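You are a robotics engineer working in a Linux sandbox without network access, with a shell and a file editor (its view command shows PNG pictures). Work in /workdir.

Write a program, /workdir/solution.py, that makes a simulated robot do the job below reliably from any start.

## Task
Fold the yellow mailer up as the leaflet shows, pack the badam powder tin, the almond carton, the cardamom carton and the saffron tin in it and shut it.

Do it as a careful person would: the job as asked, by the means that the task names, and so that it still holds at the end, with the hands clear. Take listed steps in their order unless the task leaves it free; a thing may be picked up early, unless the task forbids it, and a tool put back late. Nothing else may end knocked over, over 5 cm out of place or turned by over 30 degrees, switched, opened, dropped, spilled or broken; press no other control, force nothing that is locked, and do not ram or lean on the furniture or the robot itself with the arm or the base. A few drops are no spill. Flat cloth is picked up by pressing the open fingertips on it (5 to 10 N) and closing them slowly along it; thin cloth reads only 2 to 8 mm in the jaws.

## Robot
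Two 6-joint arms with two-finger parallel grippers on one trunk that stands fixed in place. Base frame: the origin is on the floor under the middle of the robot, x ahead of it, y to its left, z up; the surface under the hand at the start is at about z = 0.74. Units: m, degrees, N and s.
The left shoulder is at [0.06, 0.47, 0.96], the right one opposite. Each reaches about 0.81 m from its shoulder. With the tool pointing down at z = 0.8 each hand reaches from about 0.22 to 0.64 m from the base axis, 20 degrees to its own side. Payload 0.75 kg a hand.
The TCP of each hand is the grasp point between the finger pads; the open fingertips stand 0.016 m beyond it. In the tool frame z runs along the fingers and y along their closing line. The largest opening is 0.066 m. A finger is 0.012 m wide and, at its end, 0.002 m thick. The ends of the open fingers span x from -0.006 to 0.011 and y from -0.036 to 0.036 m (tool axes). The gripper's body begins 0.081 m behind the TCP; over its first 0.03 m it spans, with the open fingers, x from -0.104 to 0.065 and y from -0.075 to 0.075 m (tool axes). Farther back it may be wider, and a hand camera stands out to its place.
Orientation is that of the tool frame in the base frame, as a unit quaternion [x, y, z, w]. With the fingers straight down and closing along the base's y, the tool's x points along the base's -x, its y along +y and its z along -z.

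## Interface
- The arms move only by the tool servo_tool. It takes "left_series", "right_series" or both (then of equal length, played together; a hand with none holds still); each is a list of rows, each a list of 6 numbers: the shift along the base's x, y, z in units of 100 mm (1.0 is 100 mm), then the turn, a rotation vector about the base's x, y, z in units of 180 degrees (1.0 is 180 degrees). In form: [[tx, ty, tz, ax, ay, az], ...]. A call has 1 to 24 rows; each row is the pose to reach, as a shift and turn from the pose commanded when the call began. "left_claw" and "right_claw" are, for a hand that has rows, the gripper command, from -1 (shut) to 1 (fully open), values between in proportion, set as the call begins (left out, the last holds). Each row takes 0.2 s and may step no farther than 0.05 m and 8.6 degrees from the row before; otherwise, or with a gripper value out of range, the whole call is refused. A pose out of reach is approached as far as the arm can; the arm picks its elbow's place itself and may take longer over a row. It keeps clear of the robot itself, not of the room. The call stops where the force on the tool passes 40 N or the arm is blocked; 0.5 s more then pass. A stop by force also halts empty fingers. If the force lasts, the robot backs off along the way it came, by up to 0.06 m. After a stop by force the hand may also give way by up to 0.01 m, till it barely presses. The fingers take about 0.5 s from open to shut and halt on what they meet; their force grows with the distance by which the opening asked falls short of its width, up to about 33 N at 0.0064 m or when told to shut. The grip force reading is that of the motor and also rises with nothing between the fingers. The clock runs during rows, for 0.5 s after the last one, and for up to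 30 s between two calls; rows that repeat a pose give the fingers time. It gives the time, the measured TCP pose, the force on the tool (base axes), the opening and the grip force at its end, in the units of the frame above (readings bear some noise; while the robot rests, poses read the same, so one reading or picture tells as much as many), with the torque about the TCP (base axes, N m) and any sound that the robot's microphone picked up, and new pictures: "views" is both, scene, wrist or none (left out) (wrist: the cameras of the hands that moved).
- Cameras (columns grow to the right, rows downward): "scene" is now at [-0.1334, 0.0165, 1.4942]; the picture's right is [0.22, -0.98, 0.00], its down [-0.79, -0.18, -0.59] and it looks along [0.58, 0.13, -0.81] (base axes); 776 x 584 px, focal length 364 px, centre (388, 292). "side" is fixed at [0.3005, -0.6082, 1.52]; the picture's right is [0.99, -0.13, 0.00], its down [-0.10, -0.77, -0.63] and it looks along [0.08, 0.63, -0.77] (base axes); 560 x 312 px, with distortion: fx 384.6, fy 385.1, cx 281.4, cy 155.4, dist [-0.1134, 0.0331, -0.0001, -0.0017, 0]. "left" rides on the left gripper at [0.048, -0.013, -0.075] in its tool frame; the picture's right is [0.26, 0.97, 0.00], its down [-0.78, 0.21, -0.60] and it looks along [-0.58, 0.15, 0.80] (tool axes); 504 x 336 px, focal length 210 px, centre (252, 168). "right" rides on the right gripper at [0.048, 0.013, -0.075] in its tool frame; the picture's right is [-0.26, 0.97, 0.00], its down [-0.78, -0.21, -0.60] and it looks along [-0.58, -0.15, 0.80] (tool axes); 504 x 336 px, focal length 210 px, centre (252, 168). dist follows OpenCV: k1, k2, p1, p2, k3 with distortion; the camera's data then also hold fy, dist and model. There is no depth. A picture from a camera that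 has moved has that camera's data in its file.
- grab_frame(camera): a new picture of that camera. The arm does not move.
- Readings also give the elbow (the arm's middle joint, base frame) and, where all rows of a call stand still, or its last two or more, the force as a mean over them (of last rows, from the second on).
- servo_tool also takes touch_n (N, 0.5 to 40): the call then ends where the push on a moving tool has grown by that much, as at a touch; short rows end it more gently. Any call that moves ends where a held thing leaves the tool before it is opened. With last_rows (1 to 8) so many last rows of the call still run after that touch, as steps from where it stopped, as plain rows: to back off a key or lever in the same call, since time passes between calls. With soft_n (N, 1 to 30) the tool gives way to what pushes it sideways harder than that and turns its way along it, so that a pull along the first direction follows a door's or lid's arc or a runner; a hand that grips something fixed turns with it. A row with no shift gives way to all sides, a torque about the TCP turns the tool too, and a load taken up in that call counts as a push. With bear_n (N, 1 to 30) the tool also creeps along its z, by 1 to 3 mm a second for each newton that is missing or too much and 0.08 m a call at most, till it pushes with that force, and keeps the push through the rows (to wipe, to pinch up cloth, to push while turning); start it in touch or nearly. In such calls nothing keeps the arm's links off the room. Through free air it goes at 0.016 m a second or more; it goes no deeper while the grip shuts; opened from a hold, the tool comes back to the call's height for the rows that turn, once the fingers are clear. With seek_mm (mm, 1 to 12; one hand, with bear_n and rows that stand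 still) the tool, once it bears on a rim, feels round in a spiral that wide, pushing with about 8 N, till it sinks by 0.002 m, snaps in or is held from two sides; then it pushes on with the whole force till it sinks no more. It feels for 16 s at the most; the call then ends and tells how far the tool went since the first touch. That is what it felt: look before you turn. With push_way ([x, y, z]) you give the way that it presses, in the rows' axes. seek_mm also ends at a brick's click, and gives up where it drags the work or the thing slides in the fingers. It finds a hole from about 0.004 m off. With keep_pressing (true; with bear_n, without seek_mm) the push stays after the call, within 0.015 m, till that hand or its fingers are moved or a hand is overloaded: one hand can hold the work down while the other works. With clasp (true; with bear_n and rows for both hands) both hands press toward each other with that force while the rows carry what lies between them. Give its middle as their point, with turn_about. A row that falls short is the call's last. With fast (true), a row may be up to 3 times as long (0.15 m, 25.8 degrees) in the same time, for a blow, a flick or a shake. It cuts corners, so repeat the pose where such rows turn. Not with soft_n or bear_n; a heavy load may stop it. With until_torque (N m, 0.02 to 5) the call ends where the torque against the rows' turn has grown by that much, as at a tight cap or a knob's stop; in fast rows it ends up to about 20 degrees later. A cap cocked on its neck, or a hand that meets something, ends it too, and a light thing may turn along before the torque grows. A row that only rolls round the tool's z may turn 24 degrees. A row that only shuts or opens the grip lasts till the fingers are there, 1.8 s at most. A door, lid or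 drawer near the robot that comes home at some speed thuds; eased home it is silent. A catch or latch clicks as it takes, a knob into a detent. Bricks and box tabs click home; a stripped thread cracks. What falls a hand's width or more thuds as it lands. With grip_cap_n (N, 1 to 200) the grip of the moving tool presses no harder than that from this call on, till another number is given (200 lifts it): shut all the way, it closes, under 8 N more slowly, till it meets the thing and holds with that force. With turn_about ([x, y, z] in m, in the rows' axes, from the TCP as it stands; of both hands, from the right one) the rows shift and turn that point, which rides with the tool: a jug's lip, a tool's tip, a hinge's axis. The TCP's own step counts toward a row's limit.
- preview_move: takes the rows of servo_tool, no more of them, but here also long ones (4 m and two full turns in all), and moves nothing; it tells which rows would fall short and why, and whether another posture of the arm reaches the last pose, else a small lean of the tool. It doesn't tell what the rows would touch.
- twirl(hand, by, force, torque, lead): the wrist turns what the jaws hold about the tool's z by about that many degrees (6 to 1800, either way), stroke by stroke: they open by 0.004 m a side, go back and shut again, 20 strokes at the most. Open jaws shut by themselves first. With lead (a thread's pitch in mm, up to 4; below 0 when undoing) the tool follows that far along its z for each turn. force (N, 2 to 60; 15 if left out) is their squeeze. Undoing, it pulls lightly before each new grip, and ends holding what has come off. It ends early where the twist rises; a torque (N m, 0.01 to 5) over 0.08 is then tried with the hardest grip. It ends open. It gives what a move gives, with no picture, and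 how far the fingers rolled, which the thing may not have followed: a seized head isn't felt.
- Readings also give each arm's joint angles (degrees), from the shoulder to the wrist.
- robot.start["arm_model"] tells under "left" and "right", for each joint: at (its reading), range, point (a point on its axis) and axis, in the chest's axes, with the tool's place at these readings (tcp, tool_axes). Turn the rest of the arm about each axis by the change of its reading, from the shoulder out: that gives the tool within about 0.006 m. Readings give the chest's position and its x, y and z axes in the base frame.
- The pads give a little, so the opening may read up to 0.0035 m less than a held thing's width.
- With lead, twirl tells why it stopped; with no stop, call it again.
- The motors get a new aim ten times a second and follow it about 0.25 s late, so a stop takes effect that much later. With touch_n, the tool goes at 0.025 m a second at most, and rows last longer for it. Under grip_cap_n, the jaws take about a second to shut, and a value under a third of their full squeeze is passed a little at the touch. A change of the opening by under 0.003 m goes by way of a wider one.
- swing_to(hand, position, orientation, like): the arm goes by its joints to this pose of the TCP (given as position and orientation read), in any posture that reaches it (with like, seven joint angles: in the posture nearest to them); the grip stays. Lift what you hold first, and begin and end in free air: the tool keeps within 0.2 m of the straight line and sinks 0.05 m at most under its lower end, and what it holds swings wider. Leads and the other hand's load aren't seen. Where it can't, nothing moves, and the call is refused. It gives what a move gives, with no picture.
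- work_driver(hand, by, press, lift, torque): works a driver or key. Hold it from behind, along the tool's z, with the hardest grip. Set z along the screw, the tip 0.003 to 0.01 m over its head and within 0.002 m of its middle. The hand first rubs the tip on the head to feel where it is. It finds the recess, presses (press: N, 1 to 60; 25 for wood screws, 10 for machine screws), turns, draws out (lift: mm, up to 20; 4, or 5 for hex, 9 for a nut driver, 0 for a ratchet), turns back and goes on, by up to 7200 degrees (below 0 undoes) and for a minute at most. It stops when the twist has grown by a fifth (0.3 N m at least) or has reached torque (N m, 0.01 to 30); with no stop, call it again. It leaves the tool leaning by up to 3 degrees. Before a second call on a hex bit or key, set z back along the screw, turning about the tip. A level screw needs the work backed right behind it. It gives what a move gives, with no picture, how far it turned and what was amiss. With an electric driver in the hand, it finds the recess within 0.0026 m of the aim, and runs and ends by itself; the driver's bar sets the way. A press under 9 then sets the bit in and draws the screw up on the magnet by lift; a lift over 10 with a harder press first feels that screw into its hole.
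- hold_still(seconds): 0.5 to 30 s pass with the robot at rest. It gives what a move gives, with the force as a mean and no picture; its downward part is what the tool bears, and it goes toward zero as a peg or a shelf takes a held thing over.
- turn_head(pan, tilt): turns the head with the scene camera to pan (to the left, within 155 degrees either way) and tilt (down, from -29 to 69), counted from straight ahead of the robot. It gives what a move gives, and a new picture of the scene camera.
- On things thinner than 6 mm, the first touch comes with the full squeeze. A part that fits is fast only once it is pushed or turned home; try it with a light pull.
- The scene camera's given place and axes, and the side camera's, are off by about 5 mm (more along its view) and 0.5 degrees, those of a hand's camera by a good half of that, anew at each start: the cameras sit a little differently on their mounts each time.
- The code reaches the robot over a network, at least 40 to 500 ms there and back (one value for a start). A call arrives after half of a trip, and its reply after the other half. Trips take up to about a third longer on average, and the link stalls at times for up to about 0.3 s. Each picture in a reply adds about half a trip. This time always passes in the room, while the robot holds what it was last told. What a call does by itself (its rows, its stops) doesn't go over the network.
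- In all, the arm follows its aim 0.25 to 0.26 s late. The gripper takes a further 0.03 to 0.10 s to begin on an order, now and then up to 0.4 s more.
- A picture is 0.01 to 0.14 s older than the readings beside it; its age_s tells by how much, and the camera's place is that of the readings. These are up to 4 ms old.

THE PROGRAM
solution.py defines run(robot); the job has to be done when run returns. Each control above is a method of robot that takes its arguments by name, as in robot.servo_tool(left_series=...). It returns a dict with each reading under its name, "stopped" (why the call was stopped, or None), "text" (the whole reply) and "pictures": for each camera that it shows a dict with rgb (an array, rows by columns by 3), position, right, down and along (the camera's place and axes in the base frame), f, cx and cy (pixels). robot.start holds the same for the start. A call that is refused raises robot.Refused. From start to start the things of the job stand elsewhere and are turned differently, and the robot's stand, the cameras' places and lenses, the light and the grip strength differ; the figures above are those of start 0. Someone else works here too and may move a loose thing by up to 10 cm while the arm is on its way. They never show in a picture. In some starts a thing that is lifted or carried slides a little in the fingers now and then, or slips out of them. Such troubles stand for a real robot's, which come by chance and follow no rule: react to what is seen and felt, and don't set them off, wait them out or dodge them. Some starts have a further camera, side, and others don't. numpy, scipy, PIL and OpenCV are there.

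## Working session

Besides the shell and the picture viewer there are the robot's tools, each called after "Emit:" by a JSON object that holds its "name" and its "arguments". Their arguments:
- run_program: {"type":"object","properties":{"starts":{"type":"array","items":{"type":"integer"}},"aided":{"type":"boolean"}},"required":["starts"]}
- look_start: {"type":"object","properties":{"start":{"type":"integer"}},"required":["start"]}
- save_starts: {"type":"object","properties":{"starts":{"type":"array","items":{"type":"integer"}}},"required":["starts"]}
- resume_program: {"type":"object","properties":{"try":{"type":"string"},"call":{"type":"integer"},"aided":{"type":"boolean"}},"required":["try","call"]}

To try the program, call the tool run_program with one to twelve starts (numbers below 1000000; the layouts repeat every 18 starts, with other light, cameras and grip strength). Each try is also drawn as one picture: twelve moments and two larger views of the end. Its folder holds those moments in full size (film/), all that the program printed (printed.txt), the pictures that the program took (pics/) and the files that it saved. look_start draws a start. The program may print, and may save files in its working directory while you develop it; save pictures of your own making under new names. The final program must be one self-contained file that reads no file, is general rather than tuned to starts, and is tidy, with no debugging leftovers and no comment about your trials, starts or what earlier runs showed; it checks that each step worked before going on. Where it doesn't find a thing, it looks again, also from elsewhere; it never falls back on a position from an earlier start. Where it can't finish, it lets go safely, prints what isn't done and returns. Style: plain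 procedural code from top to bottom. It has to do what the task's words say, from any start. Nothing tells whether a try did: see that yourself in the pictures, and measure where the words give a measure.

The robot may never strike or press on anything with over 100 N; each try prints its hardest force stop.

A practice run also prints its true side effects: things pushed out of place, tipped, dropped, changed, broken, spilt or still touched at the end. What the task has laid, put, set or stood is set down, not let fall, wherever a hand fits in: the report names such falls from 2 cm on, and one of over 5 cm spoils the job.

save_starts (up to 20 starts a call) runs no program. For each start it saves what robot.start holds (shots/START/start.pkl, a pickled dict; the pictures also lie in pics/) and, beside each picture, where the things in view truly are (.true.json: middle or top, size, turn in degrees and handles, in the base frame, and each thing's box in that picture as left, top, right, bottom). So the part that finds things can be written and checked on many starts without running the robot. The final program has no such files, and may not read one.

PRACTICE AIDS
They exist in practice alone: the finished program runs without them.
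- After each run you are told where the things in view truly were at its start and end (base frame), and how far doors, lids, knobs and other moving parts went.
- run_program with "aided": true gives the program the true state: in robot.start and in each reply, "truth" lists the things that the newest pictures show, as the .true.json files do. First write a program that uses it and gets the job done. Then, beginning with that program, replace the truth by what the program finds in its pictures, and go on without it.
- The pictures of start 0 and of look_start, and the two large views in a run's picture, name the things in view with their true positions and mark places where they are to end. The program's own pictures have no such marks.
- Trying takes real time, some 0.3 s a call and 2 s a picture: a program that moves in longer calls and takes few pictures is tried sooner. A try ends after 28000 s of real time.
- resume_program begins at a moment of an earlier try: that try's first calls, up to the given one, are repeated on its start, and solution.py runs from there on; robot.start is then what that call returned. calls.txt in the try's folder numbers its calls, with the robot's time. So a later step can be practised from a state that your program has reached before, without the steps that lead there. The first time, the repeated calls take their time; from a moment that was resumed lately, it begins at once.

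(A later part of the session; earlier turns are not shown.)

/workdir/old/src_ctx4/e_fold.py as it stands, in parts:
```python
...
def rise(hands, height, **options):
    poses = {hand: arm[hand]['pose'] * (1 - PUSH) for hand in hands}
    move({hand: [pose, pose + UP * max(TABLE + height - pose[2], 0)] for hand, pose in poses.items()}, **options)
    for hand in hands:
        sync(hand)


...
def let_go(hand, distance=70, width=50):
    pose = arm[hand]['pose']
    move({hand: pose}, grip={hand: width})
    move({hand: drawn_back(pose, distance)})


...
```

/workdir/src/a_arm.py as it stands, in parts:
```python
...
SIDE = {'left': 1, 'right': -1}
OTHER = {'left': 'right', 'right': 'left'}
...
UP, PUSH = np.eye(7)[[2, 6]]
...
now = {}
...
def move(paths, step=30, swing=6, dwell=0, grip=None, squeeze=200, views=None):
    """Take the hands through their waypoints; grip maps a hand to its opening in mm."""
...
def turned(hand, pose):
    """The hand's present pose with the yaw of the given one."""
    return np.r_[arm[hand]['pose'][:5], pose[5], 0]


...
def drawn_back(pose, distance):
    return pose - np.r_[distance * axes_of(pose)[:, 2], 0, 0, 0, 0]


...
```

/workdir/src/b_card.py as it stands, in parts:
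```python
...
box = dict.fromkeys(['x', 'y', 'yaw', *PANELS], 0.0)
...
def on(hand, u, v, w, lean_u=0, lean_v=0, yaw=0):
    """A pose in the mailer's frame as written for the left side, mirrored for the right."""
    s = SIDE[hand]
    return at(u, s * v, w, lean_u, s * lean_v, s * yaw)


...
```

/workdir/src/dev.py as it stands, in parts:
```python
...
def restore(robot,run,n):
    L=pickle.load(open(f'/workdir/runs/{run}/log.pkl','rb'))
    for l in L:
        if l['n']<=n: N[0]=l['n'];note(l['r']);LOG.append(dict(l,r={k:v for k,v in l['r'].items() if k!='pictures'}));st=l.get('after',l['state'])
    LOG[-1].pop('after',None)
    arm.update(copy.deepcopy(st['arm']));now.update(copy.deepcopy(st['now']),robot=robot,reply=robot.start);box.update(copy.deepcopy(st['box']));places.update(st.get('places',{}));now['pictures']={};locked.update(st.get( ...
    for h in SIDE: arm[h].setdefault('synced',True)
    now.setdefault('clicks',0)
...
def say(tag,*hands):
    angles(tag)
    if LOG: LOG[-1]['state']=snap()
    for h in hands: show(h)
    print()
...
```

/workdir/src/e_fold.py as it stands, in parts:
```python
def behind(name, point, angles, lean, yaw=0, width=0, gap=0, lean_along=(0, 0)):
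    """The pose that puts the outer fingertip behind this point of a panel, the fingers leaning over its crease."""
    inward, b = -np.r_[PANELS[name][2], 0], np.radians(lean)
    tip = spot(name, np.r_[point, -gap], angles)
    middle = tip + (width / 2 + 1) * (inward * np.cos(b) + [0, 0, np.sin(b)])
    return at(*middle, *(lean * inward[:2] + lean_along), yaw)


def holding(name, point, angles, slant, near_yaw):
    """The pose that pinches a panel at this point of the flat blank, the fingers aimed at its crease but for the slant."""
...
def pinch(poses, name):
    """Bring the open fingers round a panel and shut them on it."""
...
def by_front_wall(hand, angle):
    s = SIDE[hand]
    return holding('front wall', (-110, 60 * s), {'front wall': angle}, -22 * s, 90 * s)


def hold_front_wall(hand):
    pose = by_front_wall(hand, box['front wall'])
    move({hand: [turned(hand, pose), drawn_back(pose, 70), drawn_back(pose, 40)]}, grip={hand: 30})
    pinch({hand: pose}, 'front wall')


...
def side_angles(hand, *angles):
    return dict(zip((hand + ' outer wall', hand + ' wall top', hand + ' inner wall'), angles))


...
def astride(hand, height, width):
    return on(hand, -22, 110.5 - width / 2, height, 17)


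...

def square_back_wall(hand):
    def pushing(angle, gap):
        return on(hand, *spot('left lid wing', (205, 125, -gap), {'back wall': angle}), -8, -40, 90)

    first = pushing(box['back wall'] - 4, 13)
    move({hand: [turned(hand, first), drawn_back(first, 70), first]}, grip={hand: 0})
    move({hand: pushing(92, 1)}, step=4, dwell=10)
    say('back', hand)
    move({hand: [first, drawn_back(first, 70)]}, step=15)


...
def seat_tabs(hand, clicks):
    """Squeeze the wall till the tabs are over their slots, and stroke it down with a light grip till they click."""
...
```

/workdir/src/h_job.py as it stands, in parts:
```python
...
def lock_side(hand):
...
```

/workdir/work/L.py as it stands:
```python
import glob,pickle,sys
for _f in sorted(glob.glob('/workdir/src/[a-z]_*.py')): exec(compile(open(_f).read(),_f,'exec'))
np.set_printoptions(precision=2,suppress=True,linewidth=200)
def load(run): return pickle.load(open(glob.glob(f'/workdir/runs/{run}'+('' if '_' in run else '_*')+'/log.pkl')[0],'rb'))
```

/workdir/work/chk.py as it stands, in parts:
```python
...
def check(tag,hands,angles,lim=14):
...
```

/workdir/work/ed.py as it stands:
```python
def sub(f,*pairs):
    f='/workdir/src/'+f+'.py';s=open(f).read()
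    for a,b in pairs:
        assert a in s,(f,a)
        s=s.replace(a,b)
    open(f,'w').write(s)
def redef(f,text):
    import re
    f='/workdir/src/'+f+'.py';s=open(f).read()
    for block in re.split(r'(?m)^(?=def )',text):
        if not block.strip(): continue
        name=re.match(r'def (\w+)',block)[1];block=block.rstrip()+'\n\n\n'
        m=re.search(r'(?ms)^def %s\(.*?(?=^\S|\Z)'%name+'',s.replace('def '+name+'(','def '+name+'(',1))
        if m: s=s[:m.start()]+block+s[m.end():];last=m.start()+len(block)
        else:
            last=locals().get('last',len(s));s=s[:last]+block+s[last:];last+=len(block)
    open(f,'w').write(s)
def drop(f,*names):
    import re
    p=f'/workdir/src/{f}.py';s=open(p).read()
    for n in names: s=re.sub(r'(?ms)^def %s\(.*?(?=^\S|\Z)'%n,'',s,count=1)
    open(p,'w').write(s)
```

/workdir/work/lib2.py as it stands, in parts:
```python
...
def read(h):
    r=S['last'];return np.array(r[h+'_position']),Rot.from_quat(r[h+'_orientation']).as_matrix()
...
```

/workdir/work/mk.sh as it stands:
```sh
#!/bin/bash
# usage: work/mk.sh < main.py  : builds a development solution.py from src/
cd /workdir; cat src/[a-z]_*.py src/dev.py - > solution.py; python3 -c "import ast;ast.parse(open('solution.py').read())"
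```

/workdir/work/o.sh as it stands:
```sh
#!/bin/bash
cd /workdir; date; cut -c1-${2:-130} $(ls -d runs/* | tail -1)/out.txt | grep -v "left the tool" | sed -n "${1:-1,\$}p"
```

```bash
cd /workdir && sed -n '/^def side_roll/,/^def seat_tabs/p' old/src_071/e_fold.py; cat work/chk.py | head -70
```

```text
def side_roll(hand, outer, top, lean, width, gap=0):
    return behind(hand + ' inner wall', (-22, 218 * SIDE[hand]), side_angles(hand, outer, top), lean, 0, -width - 4, gap, (17, 0))


def astride(hand, height, width):
    return on(hand, -22, 110.5 - width / 2, height, 17)


def raise_side(hand):
    """Tilt the mailer so that a finger gets under the side flap, and swing the flap up."""
    other, flap, edge = OTHER[hand], hand + ' inner wall', (-10, 238.3 * SIDE[hand])
    level, beside = tilting(hand, 0), [at_edge(hand, flap, edge, 12, height, 32) for height in (60, 8)]
    move({other: [turned(other, level), drawn_back(level, 70), drawn_back(level, 40)], hand: [turned(hand, beside[0]), *beside]}, grip={other: 30, hand: 48})
    move({other: level}, step=10)
    move({other: level}, grip={other: 0})
    say('wall', other)
    move({other: tilting(hand, 5)}, step=4)
    say('tilted', other)
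    move({hand: [at_edge(hand, flap, edge, out, 3, 32) for out in (8, -9)]}, step=4)
    move({other: [level, level + 6 * PUSH]}, step=4, swing=2.5)
    say('under', hand, other)
    move({hand: at_edge(hand, flap, edge, -17, 26, 32)}, step=4)
    move({hand: [side_lift(hand, angle) for angle in np.linspace(14, 76, 8)]}, step=8)
    say('lifted', hand, other)
    move({hand: [side_lift(hand, angle) for angle in (70, 55, 40)] + [drawn_back(side_lift(hand, 40), 50)]}, step=15)
    move({other: level})
    let_go(other, 50, 30)
    rise(SIDE, 120)


def roll_side(hand):
    """Lead the inner wall over the ears under one finger and down inside, till the fingers stand astride the wall."""
    first, clicks = side_roll(hand, 30, 10, 24, 54, 10), now['clicks'] + 2
    press({OTHER[hand]: holder(OTHER[hand])})
    move({hand: [on(hand, -20, 260, 150, 10, -14), first + 40 * UP, first]}, grip={hand: 54})
    move({hand: [side_roll(hand, *step, 54) for step in ((45, 15, 24), (58, 26, 24), (70, 32, 22), (82, 39, 18), (88, 46, 12))]}, step=8)
    say('level', hand)
    move({hand: side_roll(hand, 88, 58, 5, 48)}, step=5, grip={hand: 48})
    for height, width in ((44, 41), (29, 37), (25, 28), (27, 20)):
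        move({hand: astride(hand, height, width)}, step=5, grip={hand: width})
        say(width, hand)
    move({hand: astride(hand, 30, 12)}, step=5, grip={hand: 0})
    seat_tabs(hand, clicks)


def seat_tabs(hand, clicks):
# offline clearance checker; exec after L.py
def _boxpts(x,y,d,s=4):
    g=[np.linspace(a,b,max(int(abs(b-a)/s),1)+1) for a,b in (x,y,d)]
    P=np.stack(np.meshgrid(*g,indexing='ij'),-1);m=np.ones(P.shape[:3],bool);m[1:-1,1:-1,1:-1]=False
    return P[m]*[1,1,-1]+[0,0,16]
def grip_parts(hand,pose,w):
    s=SIDE[hand];F=[]
    for d in np.r_[0:20:1.5,20:92:4]:
        e=min(d,68)
        for y in (w/2+e*.07,w/2+2+e*.424):
            F+=[(2.5+x,k*y,16-d) for x in np.linspace(-1,1,5+int(e/6))*(5+e*.384) for k in(1,-1)]
    P=dict(finger=np.array(F),rail=_boxpts((-25,25),(-78,78),(91,124)),cam=_boxpts((40,67),(-13*s-22,-13*s+22),(81,112)),brk=_boxpts((-107,-25),(-21,21),(104,149)),wrist=_boxpts((-30,30),(-35,35),(124,240),8))
    R=axes_of(pose);p=pose[:3]-R@TIP
    P={k:v@R.T+p for k,v in P.items()}
    q=joints_for(hand,pose)
    if q is not None:
        pts=forward(hand,q)[2];L=np.linspace(pts[2],pts[3],30)
        P['fore']=np.vstack([L+22*np.array(o) for o in np.r_[np.eye(3),-np.eye(3)]])
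    return P,q
def panel_dist(name,pts,angles):
    R,t=panel_frames(angles)[name];L=(in_box(pts)-t)@R;poly=np.array(PANELS[name][3],float)
    a=poly;b=np.roll(poly,-1,0);e=b-a;d=L[:,None,:2]-a
    k=np.clip((d*e).sum(2)/(e*e).sum(1),0,1);dist=np.linalg.norm(d-k[...,None]*e,axis=2).min(1)
    y=L[:,1:2];cross=((a[:,1]>y)!=(b[:,1]>y))&(L[:,:1]<a[:,0]+(y-a[:,1])*e[:,0]/(e[:,1]+1e-12))
    dist[cross.sum(1)%2==1]=0
    return (np.hypot(dist,L[:,2]-1.4)-1.4).min()
def check(tag,hands,angles,lim=14):
    out=[];G={}
    for h,(pose,w) in hands.items():
        G[h],q=grip_parts(h,pose,w)
        if q is None: out.append(h[0]+':UNREACH')
        else:
            r=np.linalg.norm(forward(h,q)[2][3]-[60,470*SIDE[h],960])
            if r>575 or max(abs(q[3]),abs(q[5]))>160 or not 18<q[4]<115: out.append('%s:r%.0f q%s'%(h[0],r,q[3:].round()))
        for k,P in G[h].items():
            D={''.join(x[0] for x in n.split()) if ' ' in n else n:panel_dist(n,P,angles) for n in PANELS if k=='finger' or abs(spot(n,np.r_[np.mean(PANELS[n][3],0),0],angles)[2])>2}
            D['table']=P[:,2].min()-740;D['plate']=np.hypot(np.maximum(P[:,0]-170,0),np.maximum(P[:,2]-833,0)).min()-10
            out+=['%s.%s-%s:%.0f'%(h[0],k[:4],n,d) for n,d in D.items() if d<(lim if k!='finger' else -2 if n in('base','table') else 3)]
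    if len(G)==2:
        from scipy.spatial import cKDTree
        d=min((cKDTree(A).query(B)[0].min(),a,b) for a,A in G['left'].items() for b,B in G['right'].items())
        if d[0]<35: out.append('HANDS %.0f %s %s'%d)
    print(tag,' '.join(out))
for h in SIDE: arm[h].update(errors=np.zeros(15))
box.update(x=385,y=0,yaw=0)
from scipy.spatial import cKDTree
def clear(h,pose,w,angles,skip=(),other=None):
    G,q=grip_parts(h,pose,w)
    if q is None: return -50,'unreach'
    r=np.linalg.norm(forward(h,q)[2][3]-[60,470*SIDE[h],960])
    out=[(595-r,'reach'),(175-max(abs(q[3]),abs(q[5])),'q35'),((q[4]-8)*2,'q4')]
    F=G.pop('finger');Bd=np.vstack(list(G.values()))[::3]
    for n in PANELS:
        up=abs(spot(n,np.r_[np.mean(PANELS[n][3],0),0],angles)[2])>2
        if up and n not in skip: out.append((2*panel_dist(n,F,angles),'f-'+n))
        if up: out.append((panel_dist(n,Bd,angles),n))
    out+=[(Bd[:,2].min()-743,'table'),(np.hypot(np.maximum(Bd[:,0]-170,0),np.maximum(Bd[:,2]-833,0)).min(),'plate')]
    if other is not None: out.append((other.query(np.vstack([F,Bd]))[0].min()-10,'other'))
    return min(out)
def tree(h,pose,w): return cKDTree(np.vstack(list(grip_parts(h,pose,w)[0].values())))
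def search(f,lo,hi,n=150,seed=0):
    rng=np.random.default_rng(seed);lo,hi=np.array(lo,float),np.array(hi,float)
    R=[(f(*x),tuple(x)) for x in np.round(rng.uniform(lo,hi,(n,len(lo))))]
    for s in (.12,.06,.03):
        b=max(R)[1];R+=[(f(*x),tuple(x)) for x in np.round(np.clip(b+rng.normal(size=(n//3,len(lo)))*(hi-lo)*s,lo,hi))]
    (d,why),x=max(R);return round(d),why,[int(v) for v in x]
```

```bash
cd /workdir
cat work/L.py; cat > work/q.py <<'E'
exec(open('work/L.py').read());exec(open('work/chk.py').read())
A={'front wall':88,'back wall':80,'left front ear':83,'right front ear':83,'left back ear':78,'right back ear':78,'left outer wall':45}
for x in (425,450):
  box.update(x=x,y=0,yaw=0)
  for slant in (62,70,78):
    for ny in (90,-90):
        s=-1;p=holding('lid',(142,84*s),A,slant*s,ny*s)
        check(f'{x} {slant} {ny} {p[3:6].round()}',{'right':(p,3),'left':(astride('left',30,12),12)},A)
        check('   back',{'right':(drawn_back(p,80),40)},A)
E
python3 work/q.py
```

```text
import glob,pickle,sys
for _f in sorted(glob.glob('/workdir/src/[a-z]_*.py')): exec(compile(open(_f).read(),_f,'exec'))
np.set_printoptions(precision=2,suppress=True,linewidth=200)
def load(run): return pickle.load(open(glob.glob(f'/workdir/runs/{run}'+('' if '_' in run else '_*')+'/log.pkl')[0],'rb'))
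425 62 90 [ -6.  62. -96.] r.fing-lid:0 r.fing-rlw:1 r.rail-rlw:3 r.cam-rlw:-0 l.fing-lfe:-1
   back 
425 62 -90 [-6. 62. 84.] r.fing-lid:0 r.fing-rlw:1 r.rail-rlw:1 r.brk-rlw:2 l.fing-lfe:-1
   back 
425 70 90 [ -4.  70. -97.] r.fing-lid:0 r.fing-rlw:1 r.rail-rlw:11 r.cam-rlw:-0 r.brk-table:6 l.fing-lfe:-1
   back 
425 70 -90 [-4. 70. 83.] r.fing-lid:0 r.fing-rlw:1 r.rail-rlw:9 r.brk-rlw:9 l.fing-lfe:-1
   back 
425 78 90 [ -3.  78. -98.] r.fing-lid:0 r.fing-rlw:1 r.cam-rlw:-0 r.brk-table:-12 l.fing-lfe:-1
   back r.brk-table:4
425 78 -90 [-3. 78. 82.] r.fing-lid:0 r.fing-rlw:1 l.fing-lfe:-1
   back 
450 62 90 [ -6.  62. -96.] r.fing-lid:0 r.fing-rlw:1 r.rail-rlw:3 r.cam-rlw:-0 l.fing-lfe:-1
   back 
450 62 -90 [-6. 62. 84.] r.fing-lid:0 r.fing-rlw:1 r.rail-rlw:1 r.brk-rlw:2 l.fing-lfe:-1
   back 
450 70 90 [ -4.  70. -97.] r.fing-lid:0 r.fing-rlw:1 r.rail-rlw:11 r.cam-rlw:-0 r.brk-table:6 l.fing-lfe:-1
   back 
450 70 -90 [-4. 70. 83.] r.fing-lid:0 r.fing-rlw:1 r.rail-rlw:9 r.brk-rlw:9 l.fing-lfe:-1
   back 
450 78 90 [ -3.  78. -98.] r.fing-lid:0 r.fing-rlw:1 r.cam-rlw:-0 r.brk-table:-12 l.fing-lfe:-1
   back r.brk-table:4
450 78 -90 [-3. 78. 82.] r.fing-lid:0 r.fing-rlw:1 l.fing-lfe:-1
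   back 
```

```bash
cd /workdir && cat > work/e.py <<'E'
exec(open('work/ed.py').read())
redef('src/e_fold.py','''
def side_roll(hand, outer, top, lean, width, gap=0):
    """The pose with the inner fingertip on the back of the inner wall."""
    return behind(hand + ' inner wall', (-22, 218 * SIDE[hand]), side_angles(hand, outer, top, top), lean, 0, -width - 4, gap, (17, 0))


def square_back_wall(hand):
    """Pinch the lid at its root from the side, and keep the back wall upright and the mailer in place by it."""
    def by_lid(angle):
        return holding('lid', (142, 84 * SIDE[hand]), {'back wall': angle}, 75 * SIDE[hand], -90 * SIDE[hand])

    first = by_lid(box['back wall'])
    move({hand: [turned(hand, first), drawn_back(first, 100) + 20 * UP, drawn_back(first, 75)]}, grip={hand: 45})
    pinch({hand: first}, 'lid')
    move({hand: [first + 7 * PUSH, by_lid(89) + 7 * PUSH]}, step=3, swing=2.5)


def roll_side(hand):
    """Lead the inner wall over the ears under one finger and down inside, till the fingers stand astride the wall."""
    other, first, clicks = OTHER[hand], side_roll(hand, 30, 10, 24, 54, 10), now['clicks'] + 2
    square_back_wall(other)
    say('upright', other)
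    move({hand: [on(hand, -20, 260, 150, 10, -14), first + 40 * UP, first]}, grip={hand: 54})
    for step in ((45, 15, 24), (58, 26, 24), (70, 32, 22), (82, 39, 18), (88, 46, 12)):
        move({hand: side_roll(hand, *step, 54)}, step=8)
        say(step, hand, other)
    move({hand: side_roll(hand, 88, 58, 5, 48)}, step=5, grip={hand: 48})
    for height, width in ((44, 41), (29, 37), (25, 28), (27, 20)):
        move({hand: astride(hand, height, width)}, step=5, grip={hand: width})
        say(width, hand)
    move({hand: astride(hand, 30, 12)}, step=5, grip={hand: 0})
    seat_tabs(hand, clicks)
    let_go(other, 90, 30)
    rise(SIDE, 120)
''')
E
python3 work/e.py && sed -i 's/square_back_wall/hold_back_wall/' src/e_fold.py && work/mk.sh <<'E'
def main(robot):
    restore(robot,'073_start110',243)
    hold_front_wall('right')
    move({'right': [by_front_wall('right', angle) + 7 * PUSH for angle in (box['front wall'], 91)]}, step=3, swing=2.5)
    say('up','right');let_go('right',50,30);rise(SIDE,120);say('free')
    lock_side('left')
E
```

```text
Traceback (most recent call last):
  File "/workdir/work/e.py", line 2, in <module>
    redef('src/e_fold.py','''
    ~~~~~^^^^^^^^^^^^^^^^^^^^
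  File "<string>", line 9, in redef
FileNotFoundError: [Errno 2] No such file or directory: '/workdir/src/src/e_fold.py.py'
```

Emit:
{"name": "resume_program", "arguments": {"try": "073_start110", "call": 243, "aided": true}}

```text
start 110: the program ran to its end; ended at 846 s after 38 calls; force stops 0; side effects: none; picture: runs/076_start110/film.png
truly, at the start (base frame, m): yellow mailer middle [0.313, 0.024, 0.741], turned -116.0 degrees; badam powder tin middle [0.323, 0.341, 0.753], turned 56.0 degrees; yellow mailer inside top [0.316, 0.023, 0.743], turned -116.0 degrees; almond carton middle [0.505, 0.246, 0.75], turned -76.0 degrees; cardamom carton middle [0.485, -0.278, 0.749], turned -93.0 degrees; saffron tin middle [0.407, -0.273, 0.748], turned -165.0 degrees; yellow mailer right lid wing middle [0.437, -0.17, 0.741], turned to 0.0 degrees (shut 90.0, open 0.0); yellow mailer right back ear middle [0.341, -0.139, 0.741], turned to 0.0 degrees (shut 90.0, open 0.0); yellow mailer left wall top middle [0.389, 0.182, 0.741], turned to 0.0 degrees (shut 90.0, open 0.0); yellow mailer left outer wall middle [0.374, 0.15, 0.741], turned to 0.0 degrees (shut 90.0, open 0.0); yellow mailer left inner wall middle [0.404, 0.213, 0.741], turned to 0.0 degrees (shut 90.0, open 0.0); yellow mailer left front ear middle [0.285, 0.188, 0.741], turned to -0.0 degrees (shut 90.0, open 0.0); yellow mailer left back ear middle [0.459, 0.103, 0.741], turned to 0.0 degrees (shut 90.0, open 0.0); yellow mailer lid middle [0.488, -0.061, 0.741], turned to -0.0 degrees (shut 90.0, open 0.0); yellow mailer back wall middle [0.401, -0.019, 0.741], turned to -0.0 degrees (shut 90.0, open 0.0); yellow mailer right outer wall middle [0.252, -0.102, 0.741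], turned to 0.0 degrees (shut 90.0, open 0.0)
truly, at the end (base frame, m): yellow mailer middle [0.433, 0.007, 0.741], turned -89.0 degrees; badam powder tin middle [0.323, 0.341, 0.753], turned 56.0 degrees; yellow mailer inside top [0.437, 0.007, 0.743], turned -89.0 degrees; almond carton middle [0.507, 0.294, 0.75], turned 2.0 degrees; cardamom carton middle [0.502, -0.289, 0.749], turned -92.0 degrees; saffron tin middle [0.356, -0.274, 0.748], turned -165.0 degrees; yellow mailer left wall top middle [0.43, 0.157, 0.793], turned to 32.8 degrees (shut 90.0, open 0.0); yellow mailer left inner wall middle [0.43, 0.13, 0.81], turned to 70.6 degrees (shut 90.0, open 0.0); yellow mailer left lid wing middle [0.511, 0.13, 0.87], turned to 0.1 degrees (shut 90.0, open 0.0); yellow mailer right lid wing middle [0.517, -0.112, 0.87], turned to -1.2 degrees (shut 90.0, open 0.0); yellow mailer right inner wall middle [0.438, -0.202, 0.743], turned to 0.1 degrees (shut 90.0, open 0.0); yellow mailer left outer wall middle [0.43, 0.136, 0.766], turned to 49.3 degrees (shut 90.0, open 0.0); yellow mailer right wall top middle [0.437, -0.168, 0.742], turned to 0.9 degrees (shut 90.0, open 0.0); yellow mailer right front ear middle [0.398, -0.103, 0.773], turned to 82.6 degrees (shut 90.0, open 0.0); yellow mailer left back ear middle [0.471, 0.118, 0.775], turned to 81.1 degrees (shut 90.0, open 0.0); yellow mailer left front ear middle [0.393, 0.113, 0.773], turned to 85.7 degrees (shut 90.0, open 0.0)
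truly, parts that move: yellow mailer right lid wing turns from 90 (shut) to 0 (open) degrees: 0 at the start, -1.3 to 0 on the way, -1.2 at the end; yellow mailer right back ear turns from 90 (shut) to 0 (open) degrees: 0 at the start, 0 to 77.1 on the way, 77 at the end; yellow mailer left wall top turns from 90 (shut) to 0 (open) degrees: 0 at the start, 0 to 59.5 on the way, 32.8 at the end; yellow mailer left outer wall turns from 90 (shut) to 0 (open) degrees: 0 at the start, 0 to 90.5 on the way, 49.3 at the end; yellow mailer left inner wall turns from 90 (shut) to 0 (open) degrees: 0 at the start, 0 to 122.4 on the way, 70.6 at the end; yellow mailer left front ear turns from 90 (shut) to 0 (open) degrees: -0 at the start, -0 to 90.1 on the way, 85.7 at the end; yellow mailer left back ear turns from 90 (shut) to 0 (open) degrees: 0 at the start, 0 to 96.8 on the way, 81.1 at the end; yellow mailer lid turns from 90 (shut) to 0 (open) degrees: -0 at the start, -0 to -0 on the way, -0 at the end
```

```bash
cd /workdir && work/o.sh 1,60 190
```

```text
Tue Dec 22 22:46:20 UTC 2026
247 front wall bw:76 fw:79 lbe:78 lfe:84 low:45 lwt:8 l:2 rbe:77 rfe:83 x:435 y:7 | r off -1 2 0 F7 w2.6 
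248 upright fw:87 | r off -2 3 0 F15 w2.6 
250 (46, 10, 3) lfe:85 low:51 | l off 0 0 0 F8 w61.4 
251 (68, 13, 6) lbe:84 lfe:88 liw:2 low:72 | l off 1 1 -2 F8 w61.4 
252 (89, 20, 10) lbe:92 lfe:90 liw:9 low:90 lwt:19 | l off 1 2 -2 F14 w61.4 
253 (89, 42, 13) lbe:94 liw:13 lwt:39 | l off 1 3 1 F13 w61.5 
254 (80, 65, 13) lwt:47 | l off 2 -1 5 F12 w62.0 
255 (72, 82, 13) lwt:58 | l off 2 -2 6 F12 w62.2 
256 (65, 100, 14) lbe:88 liw:38 low:85 | l off 2 -5 9 F12 w62.9 
257 (78, 88, 13) lbe:97 low:90 lwt:56 | l off 2 1 3 F14 w53.9 
258 (89, 80, 13)  | l off 1 1 2 F14 w53.6 
259 (88, 94, 22) lbe:94 liw:66 lwt:48 | l off 2 -3 6 F14 w48.5 
260 41 liw:78 lwt:45 | l off 2 -1 5 F15 w41.0 
261 37 bw:79 lbe:92 liw:98 lwt:40 | l off 4 -1 8 F12 w37.3 
262 28 fw:88 lbe:90 liw:107 | l off 4 -2 9 F13 w30.7 
263 20 liw:111 | l off 4 -4 7 F17 w25.8 
267 tab v99.7 z4.1 g4 liw:120 lwt:57 x:433 | l off 1 1 2 F8 w9.9 
268 tab v99.9 z4.1 g3  | l off 2 1 4 F8 w10.3 
269 tab v100.6 z4.0 g2  | l off 1 1 2 F7 w9.9 
270 tab v100.9 z3.9 g2 lwt:59 | l off 1 1 2 F7 w9.8 
271 tab v100.7 z3.9 g3 bw:83 | l off 1 1 3 F6 w9.8 
272 tab v101.1 z3.9 g3  | l off 1 1 2 F7 w9.8 
273 tab v101.2 z3.8 g2  | l off 0 1 3 F10 w9.8 
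281 LOOK q0.86 e[0.6 0.7 0.5] lfe 74/86,lwt 52/33,liw 52/71; lbe:81 lfe:86 liw:71 low:49 lwt:33 
ERR the left wall sprang open
```

```bash
cd /workdir && cat work/ed.py && sed -i "s#'src/e_fold.py'#'e_fold'#" work/e.py && python3 work/e.py && sed -i 's/square_back_wall/hold_back_wall/' src/e_fold.py && work/mk.sh <<'E' && grep -c hold_back_wall solution.py
def main(robot):
    restore(robot,'073_start110',243)
    hold_front_wall('right')
    move({'right': [by_front_wall('right', angle) + 7 * PUSH for angle in (box['front wall'], 91)]}, step=3, swing=2.5)
    say('up','right');let_go('right',50,30);rise(SIDE,120);say('free')
    lock_side('left')
E
```

```text
def sub(f,*pairs):
    f='/workdir/src/'+f+'.py';s=open(f).read()
    for a,b in pairs:
        assert a in s,(f,a)
        s=s.replace(a,b)
    open(f,'w').write(s)
def redef(f,text):
    import re
    f='/workdir/src/'+f+'.py';s=open(f).read()
    for block in re.split(r'(?m)^(?=def )',text):
        if not block.strip(): continue
        name=re.match(r'def (\w+)',block)[1];block=block.rstrip()+'\n\n\n'
        m=re.search(r'(?ms)^def %s\(.*?(?=^\S|\Z)'%name+'',s.replace('def '+name+'(','def '+name+'(',1))
        if m: s=s[:m.start()]+block+s[m.end():];last=m.start()+len(block)
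        else:
            last=locals().get('last',len(s));s=s[:last]+block+s[last:];last+=len(block)
    open(f,'w').write(s)
def drop(f,*names):
    import re
    p=f'/workdir/src/{f}.py';s=open(p).read()
    for n in names: s=re.sub(r'(?ms)^def %s\(.*?(?=^\S|\Z)'%n,'',s,count=1)
    open(p,'w').write(s)
2
```

Emit:
{"name": "resume_program", "arguments": {"try": "073_start110", "call": 243, "aided": true}}

```text
start 110: the program ran to its end; ended at 827 s after 23 calls; force stops 1, the hardest at 40 N; side effects: gift box lid is still touched; gift box right dust is still touched; gift box left roll is still touched; gift box left inner is still touched; picture: runs/077_start110/film.png
truly, at the start (base frame, m): yellow mailer middle [0.313, 0.024, 0.741], turned -116.0 degrees; badam powder tin middle [0.323, 0.341, 0.753], turned 56.0 degrees; yellow mailer inside top [0.316, 0.023, 0.743], turned -116.0 degrees; almond carton middle [0.505, 0.246, 0.75], turned -76.0 degrees; cardamom carton middle [0.485, -0.278, 0.749], turned -93.0 degrees; saffron tin middle [0.407, -0.273, 0.748], turned -165.0 degrees; yellow mailer right lid wing middle [0.437, -0.17, 0.741], turned to 0.0 degrees (shut 90.0, open 0.0); yellow mailer right back ear middle [0.341, -0.139, 0.741], turned to 0.0 degrees (shut 90.0, open 0.0); yellow mailer left wall top middle [0.389, 0.182, 0.741], turned to 0.0 degrees (shut 90.0, open 0.0); yellow mailer left outer wall middle [0.374, 0.15, 0.741], turned to 0.0 degrees (shut 90.0, open 0.0); yellow mailer left inner wall middle [0.404, 0.213, 0.741], turned to 0.0 degrees (shut 90.0, open 0.0); yellow mailer left front ear middle [0.285, 0.188, 0.741], turned to -0.0 degrees (shut 90.0, open 0.0); yellow mailer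 left back ear middle [0.459, 0.103, 0.741], turned to 0.0 degrees (shut 90.0, open 0.0); yellow mailer lid middle [0.488, -0.061, 0.741], turned to -0.0 degrees (shut 90.0, open 0.0); yellow mailer back wall middle [0.401, -0.019, 0.741], turned to -0.0 degrees (shut 90.0, open 0.0); yellow mailer right outer wall middle [0.252, -0.102, 0.741], turned to 0.0 degrees (shut 90.0, open 0.0)
truly, at the end (base frame, m): yellow mailer middle [0.438, 0.004, 0.741], turned -91.0 degrees; badam powder tin middle [0.323, 0.341, 0.753], turned 56.0 degrees; yellow mailer inside top [0.442, 0.003, 0.743], turned -91.0 degrees; almond carton middle [0.507, 0.294, 0.75], turned 2.0 degrees; cardamom carton middle [0.502, -0.289, 0.749], turned -92.0 degrees; saffron tin middle [0.356, -0.274, 0.748], turned -165.0 degrees; yellow mailer left inner wall middle [0.44, 0.088, 0.835], turned to 3.1 degrees (shut 90.0, open 0.0); yellow mailer left wall top middle [0.44, 0.109, 0.807], turned to 34.1 degrees (shut 90.0, open 0.0); yellow mailer right lid wing middle [0.506, -0.118, 0.871], turned to -0.3 degrees (shut 90.0, open 0.0); yellow mailer right back ear middle [0.475, -0.109, 0.773], turned to 77.0 degrees (shut 90.0, open 0.0); yellow mailer left front ear middle [0.401, 0.109, 0.774], turned to 90.8 degrees (shut 90.0, open 0.0); yellow mailer left outer wall middle [0.44, 0.112, 0.773], turned to 90.4 degrees (shut 90.0, open 0.0); yellow mailer left back ear middle [0.478, 0.108, 0.773], turned to 90.2 degrees (shut 90.0, open 0.0); yellow mailer left lid wing middle [0.51, 0.123, 0.871], turned to 0.1 degrees (shut 90.0, open 0.0); yellow mailer front wall middle [0.37, 0.005, 0.773], turned to 86.1 degrees (shut 90.0, open 0.0); yellow mailer lid middle [0.508, 0.002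, 0.869], turned to 2.2 degrees (shut 90.0, open 0.0)
truly, parts that move: yellow mailer right lid wing turns from 90 (shut) to 0 (open) degrees: 0 at the start, -1.3 to 0 on the way, -0.3 at the end; yellow mailer right back ear turns from 90 (shut) to 0 (open) degrees: 0 at the start, 0 to 77.1 on the way, 77 at the end; yellow mailer left wall top turns from 90 (shut) to 0 (open) degrees: 0 at the start, 0 to 43.6 on the way, 34.1 at the end; yellow mailer left outer wall turns from 90 (shut) to 0 (open) degrees: 0 at the start, -0.1 to 90.4 on the way, 90.4 at the end; yellow mailer left inner wall turns from 90 (shut) to 0 (open) degrees: 0 at the start, 0 to 24.5 on the way, 3.1 at the end; yellow mailer left front ear turns from 90 (shut) to 0 (open) degrees: -0 at the start, -0 to 90.9 on the way, 90.8 at the end; yellow mailer left back ear turns from 90 (shut) to 0 (open) degrees: 0 at the start, 0 to 90.4 on the way, 90.2 at the end; yellow mailer lid turns from 90 (shut) to 0 (open) degrees: -0 at the start, -0 to 3.1 on the way, 2.2 at the end
```

```bash
cd /workdir && work/o.sh 1,60 190
```

```text
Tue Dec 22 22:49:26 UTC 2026
247 front wall bw:76 fw:79 lbe:78 lfe:84 low:45 lwt:8 l:2 rbe:77 rfe:83 x:435 y:6 | r off -1 3 0 F9 w2.2 
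248 up fw:89 | r off -2 3 0 F16 w2.2 
252 free  
256 lid  | r off 1 0 1 F6 w2.2 
257 upright bw:87 y:8 | r off 2 0 0 F15 w2.2 
259 (45, 15, 24) liw:7 low:20 lwt:17 | l off 1 1 0 F8 w53.8 | r off 1 -1 0 F8 w2.1 
260 (58, 26, 24) lbe:80 liw:12 low:32 lwt:26 | l off 0 1 -2 F12 w53.5 | r off 2 -1 0 F8 w2.1 
261 (70, 32, 22) lbe:84 low:50 | l off 1 2 0 F13 w53.6 | r off 2 -1 0 F8 w2.1 
262 (82, 39, 18) lbe:88 lfe:87 liw:9 low:71 lwt:23 | l off 1 2 2 F15 w53.6 | r off 1 -1 0 F6 w2.1 
263 (88, 46, 12) lbe:89 lfe:89 low:85 | l off 2 -6 14 F21 w53.4 | r off 1 -1 0 F7 w2.1 
266 STOP stopped in row 2 (left hand): the force on the tool passed its limit at 40 N (the readings
ERR stopped in row 2 (left hand): the force on the tool passed its limit at 40 N (the readings are from after the stop); the commanded pose is now the measured one
```

```bash
cd /workdir && grep -A3 '^def side_angles' old/src_071/e_fold.py; grep -A8 '^def behind' old/src_071/e_fold.py; cat work/film.py; ls runs/077_start110/film; grep -h -A12 'MARK.*wall$' runs/071_start10/out.txt | grep -A12 -E 'MARK.*(left|right) wall' | cut -c1-150
```

```text
def side_angles(hand, outer, top):
    return {hand + ' outer wall': outer, hand + ' wall top': top, hand + ' inner wall': top}


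def behind(name, point, angles, lean, yaw=0, width=0, gap=0, lean_along=(0, 0)):
    """The pose that puts the outer fingertip behind this point of a panel, the fingers leaning over its crease."""
    inward, b = -np.r_[PANELS[name][2], 0], np.radians(lean)
    tip = spot(name, np.r_[point, -gap], angles)
    middle = tip + (width / 2 + 1) * (inward * np.cos(b) + [0, 0, np.sin(b)])
    return at(*middle, *(lean * inward[:2] + lean_along), yaw)


def holding(name, point, angles, slant, near_yaw):
import sys,glob
from PIL import Image
f=sorted(glob.glob(f'/workdir/runs/{sys.argv[1]}*/film/*.png'));idx=[int(a) for a in sys.argv[2:]]
ims=[Image.open(f[i]) for i in idx];W,H=ims[0].size
ims=[i.crop((int(W*.33),int(H*.38),int(W*.75),int(H*.72))).resize((520,316),Image.LANCZOS).point(lambda v:min(255,int(255*(v/255)**.7))) for i in ims]
c=min(2,len(ims));o=Image.new('RGB',(520*c,316*((len(ims)+c-1)//c)))
for k,i in enumerate(ims): o.paste(i,(520*(k%c),316*(k//c)))
o.save('/workdir/work/a.png');print([f[i].split('/')[-1] for i in idx])
00_773s.png
01_773s.png
02_776s.png
03_776s.png
04_776s.png
05_776s.png
06_817s.png
07_817s.png
08_817s.png
09_817s.png
10_827s.png
11_827s.png
```

```bash
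cd /workdir && ls runs/071_start10; grep -n -E 'level|MARK.*(roll|wall)' runs/071_start*/out.txt | grep level | cut -c1-170; python3 work/film.py 077 6 8 10 11
```

```text
calls.txt
film
film.png
log.pkl
out.txt
pics
printed.txt
solution.py
runs/071_start0/out.txt:88:265 level bw:80 lbe:102 lfe:105 liw:10 low:92 lwt:70 y:9 | l off 2 3 2 F15 w54.0 
runs/071_start0/out.txt:125:326 level lbe:92 liw:76 low:57 lwt:40 | l off 1 -1 7 F20 w54.2 
runs/071_start0/out.txt:131:345 level lbe:94 lfe:90 liw:76 low:58 lwt:40 | l off 1 -1 7 F20 w54.1 
runs/071_start10/out.txt:81:243 level bw:81 fw:84 lbe:99 lfe:103 liw:13 low:92 lwt:71 | l off 2 2 2 F17 w53.7 
runs/071_start10/out.txt:125:322 level rfe:90 riw:10 row:90 rwt:73 | r off 3 -1 3 F14 w53.9 
runs/071_start12/out.txt:71:217 level bw:80 fw:83 lbe:100 lfe:105 liw:13 low:92 lwt:68 x:443 | l off 3 1 3 F17 w53.2 
runs/071_start12/out.txt:107:275 level lbe:93 lfe:85 liw:78 low:59 lwt:37 | l off 2 -2 8 F22 w53.8 
runs/071_start12/out.txt:113:294 level lbe:91 liw:78 low:57 lwt:37 | l off 1 -1 7 F21 w54.0 
runs/071_start3/out.txt:76:229 level bw:81 fw:84 lbe:96 lfe:100 liw:13 low:91 lwt:68 | l off 4 2 3 F17 w53.8 
runs/071_start3/out.txt:95:272 level rfe:90 riw:10 row:90 rwt:73 | r off 3 -2 2 F14 w54.0 
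['06_817s.png', '08_817s.png', '10_827s.png', '11_827s.png']
```

View /workdir/work/a.png

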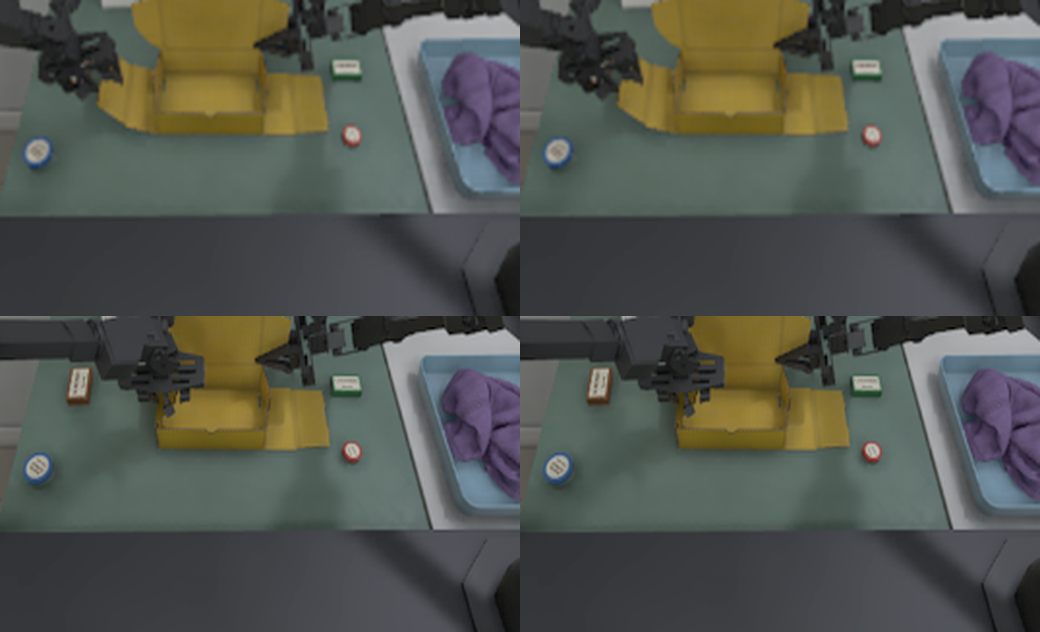

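```bash
cd /workdir && cat > work/e.py <<'E'
exec(open('work/ed.py').read())
sub('e_fold',("""    move({hand: [on(hand, -20, 260, 150, 10, -14), first + 40 * UP, first]}, grip={hand: 54})
""","""    move({hand: [on(hand, -22, 265, 140, 10, -14), on(hand, -22, 255, 90, 17, -24), first]}, grip={hand: 54})
"""),("side_roll(hand, 30, 10, 24, 54, 10)","side_roll(hand, 35, 10, 24, 54, 10)"))
E
python3 work/e.py && work/mk.sh <<'E' && grep -c "255, 90" solution.py
def main(robot):
    restore(robot,'077_start110',252)
    lock_side('left')
E
```

```text
1
```

Emit:
{"name": "resume_program", "arguments": {"try": "077_start110", "call": 252, "aided": true}}

```text
start 110: the program ran to its end; ended at 858 s after 34 calls; force stops 0; side effects: none; picture: runs/078_start110/film.png
truly, at the start (base frame, m): yellow mailer middle [0.313, 0.024, 0.741], turned -116.0 degrees; badam powder tin middle [0.323, 0.341, 0.753], turned 56.0 degrees; yellow mailer inside top [0.316, 0.023, 0.743], turned -116.0 degrees; almond carton middle [0.505, 0.246, 0.75], turned -76.0 degrees; cardamom carton middle [0.485, -0.278, 0.749], turned -93.0 degrees; saffron tin middle [0.407, -0.273, 0.748], turned -165.0 degrees; yellow mailer right lid wing middle [0.437, -0.17, 0.741], turned to 0.0 degrees (shut 90.0, open 0.0); yellow mailer right back ear middle [0.341, -0.139, 0.741], turned to 0.0 degrees (shut 90.0, open 0.0); yellow mailer left wall top middle [0.389, 0.182, 0.741], turned to 0.0 degrees (shut 90.0, open 0.0); yellow mailer left outer wall middle [0.374, 0.15, 0.741], turned to 0.0 degrees (shut 90.0, open 0.0); yellow mailer left inner wall middle [0.404, 0.213, 0.741], turned to 0.0 degrees (shut 90.0, open 0.0); yellow mailer left front ear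 middle [0.285, 0.188, 0.741], turned to -0.0 degrees (shut 90.0, open 0.0); yellow mailer left back ear middle [0.459, 0.103, 0.741], turned to 0.0 degrees (shut 90.0, open 0.0); yellow mailer lid middle [0.488, -0.061, 0.741], turned to -0.0 degrees (shut 90.0, open 0.0); yellow mailer back wall middle [0.401, -0.019, 0.741], turned to -0.0 degrees (shut 90.0, open 0.0); yellow mailer right outer wall middle [0.252, -0.102, 0.741], turned to 0.0 degrees (shut 90.0, open 0.0)
truly, at the end (base frame, m): yellow mailer middle [0.429, 0.008, 0.741], turned -90.0 degrees; badam powder tin middle [0.323, 0.341, 0.753], turned 56.0 degrees; yellow mailer inside top [0.433, 0.008, 0.743], turned -90.0 degrees; almond carton middle [0.507, 0.294, 0.75], turned 2.0 degrees; cardamom carton middle [0.502, -0.289, 0.749], turned -92.0 degrees; saffron tin middle [0.356, -0.274, 0.748], turned -165.0 degrees; yellow mailer left wall top middle [0.428, 0.157, 0.792], turned to 56.4 degrees (shut 90.0, open 0.0); yellow mailer left lid wing middle [0.505, 0.129, 0.871], turned to 0.1 degrees (shut 90.0, open 0.0); yellow mailer left inner wall middle [0.428, 0.128, 0.808], turned to 51.3 degrees (shut 90.0, open 0.0); yellow mailer right lid wing middle [0.506, -0.112, 0.871], turned to 0.2 degrees (shut 90.0, open 0.0); yellow mailer left outer wall middle [0.428, 0.138, 0.765], turned to 48.7 degrees (shut 90.0, open 0.0); yellow mailer right inner wall middle [0.431, -0.201, 0.743], turned to 0.1 degrees (shut 90.0, open 0.0); yellow mailer right wall top middle [0.43, -0.167, 0.742], turned to 0.9 degrees (shut 90.0, open 0.0); yellow mailer left front ear middle [0.39, 0.116, 0.773], turned to 84.1 degrees (shut 90.0, open 0.0); yellow mailer left back ear middle [0.469,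 0.118, 0.775], turned to 82.0 degrees (shut 90.0, open 0.0); yellow mailer right back ear middle [0.47, -0.103, 0.775], turned to 77.0 degrees (shut 90.0, open 0.0)
truly, parts that move: yellow mailer right lid wing turns from 90 (shut) to 0 (open) degrees: 0 at the start, -1.3 to 0.2 on the way, 0.2 at the end; yellow mailer right back ear turns from 90 (shut) to 0 (open) degrees: 0 at the start, 0 to 77.1 on the way, 77 at the end; yellow mailer left wall top turns from 90 (shut) to 0 (open) degrees: 0 at the start, 0 to 99.4 on the way, 56.4 at the end; yellow mailer left outer wall turns from 90 (shut) to 0 (open) degrees: 0 at the start, 0 to 90.4 on the way, 48.7 at the end; yellow mailer left inner wall turns from 90 (shut) to 0 (open) degrees: 0 at the start, 0 to 87.8 on the way, 51.3 at the end; yellow mailer left front ear turns from 90 (shut) to 0 (open) degrees: -0 at the start, -0 to 90.2 on the way, 84.1 at the end; yellow mailer left back ear turns from 90 (shut) to 0 (open) degrees: 0 at the start, 0 to 90 on the way, 82 at the end; yellow mailer lid turns from 90 (shut) to 0 (open) degrees: -0 at the start, -0 to 2.6 on the way, 2.6 at the end
```

```bash
cd /workdir && work/o.sh 1,60 190
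```

```text
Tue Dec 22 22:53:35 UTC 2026
256 lid bw:75 fw:88 lbe:78 lfe:84 low:44 lwt:8 l:2 rbe:77 rfe:83 x:434 y:7 | r off 1 0 -1 F5 w2.2 
257 upright bw:88 | r off 2 0 -1 F16 w2.1 
259 (45, 15, 24) lfe:86 liw:2 low:60 | l off 1 1 0 F8 w53.5 | r off 1 0 -1 F10 w2.2 
260 (58, 26, 24) lbe:88 lfe:88 low:76 lwt:10 | l off 0 0 -2 F13 w53.5 | r off 1 0 -1 F9 w2.2 
261 (70, 32, 22) lbe:90 lfe:90 liw:3 low:90 lwt:12 | l off 1 2 0 F13 w53.2 | r off 1 -1 -1 F9 w2.2 
262 (82, 39, 18) liw:11 lwt:50 | l off 2 3 1 F16 w52.8 | r off 1 -1 -1 F8 w2.2 
263 (88, 46, 12) lwt:74 | l off 2 2 2 F14 w53.2 | r off 1 -1 -1 F8 w2.2 
265 41 fw:87 liw:20 lwt:99 | l off 3 0 5 F17 w41.6 
266 37 liw:39 | l off 3 -1 5 F9 w37.6 
267 28 liw:54 y:5 | l off 3 -2 3 F10 w28.5 
268 20 liw:62 | l off 2 -2 1 F16 w22.6 
272 tab v88.4 z3.2 g3 liw:88 lwt:81 x:432 y:8 z:3 | l off -1 -1 2 F18 w16.9 
273 tab v88.4 z3.2 g3 z:0 | l off -1 -1 4 F9 w17.4 
274 tab v88.4 z3.2 g3  | l off -1 -1 4 F11 w17.9 
275 tab v88.4 z3.2 g2  | l off 0 -2 3 F8 w19.3 
276 tab v88.4 z3.2 g3  | l off 0 -2 4 F8 w19.7 
277 tab v88.4 z3.2 g3  | l off 0 -3 5 F11 w19.9 
278 tab v88.5 z3.2 g4  | l off 0 -3 4 F12 w21.1 
286 LOOK q0.83 e[0.6 0.6 0.6] lfe 58/84,lbe 38/82,lwt 82/56,liw 80/51; bw:84 lbe:82 lfe:84 liw:51 low:49 lwt:56 x:429 
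ERR the left wall sprang open
```

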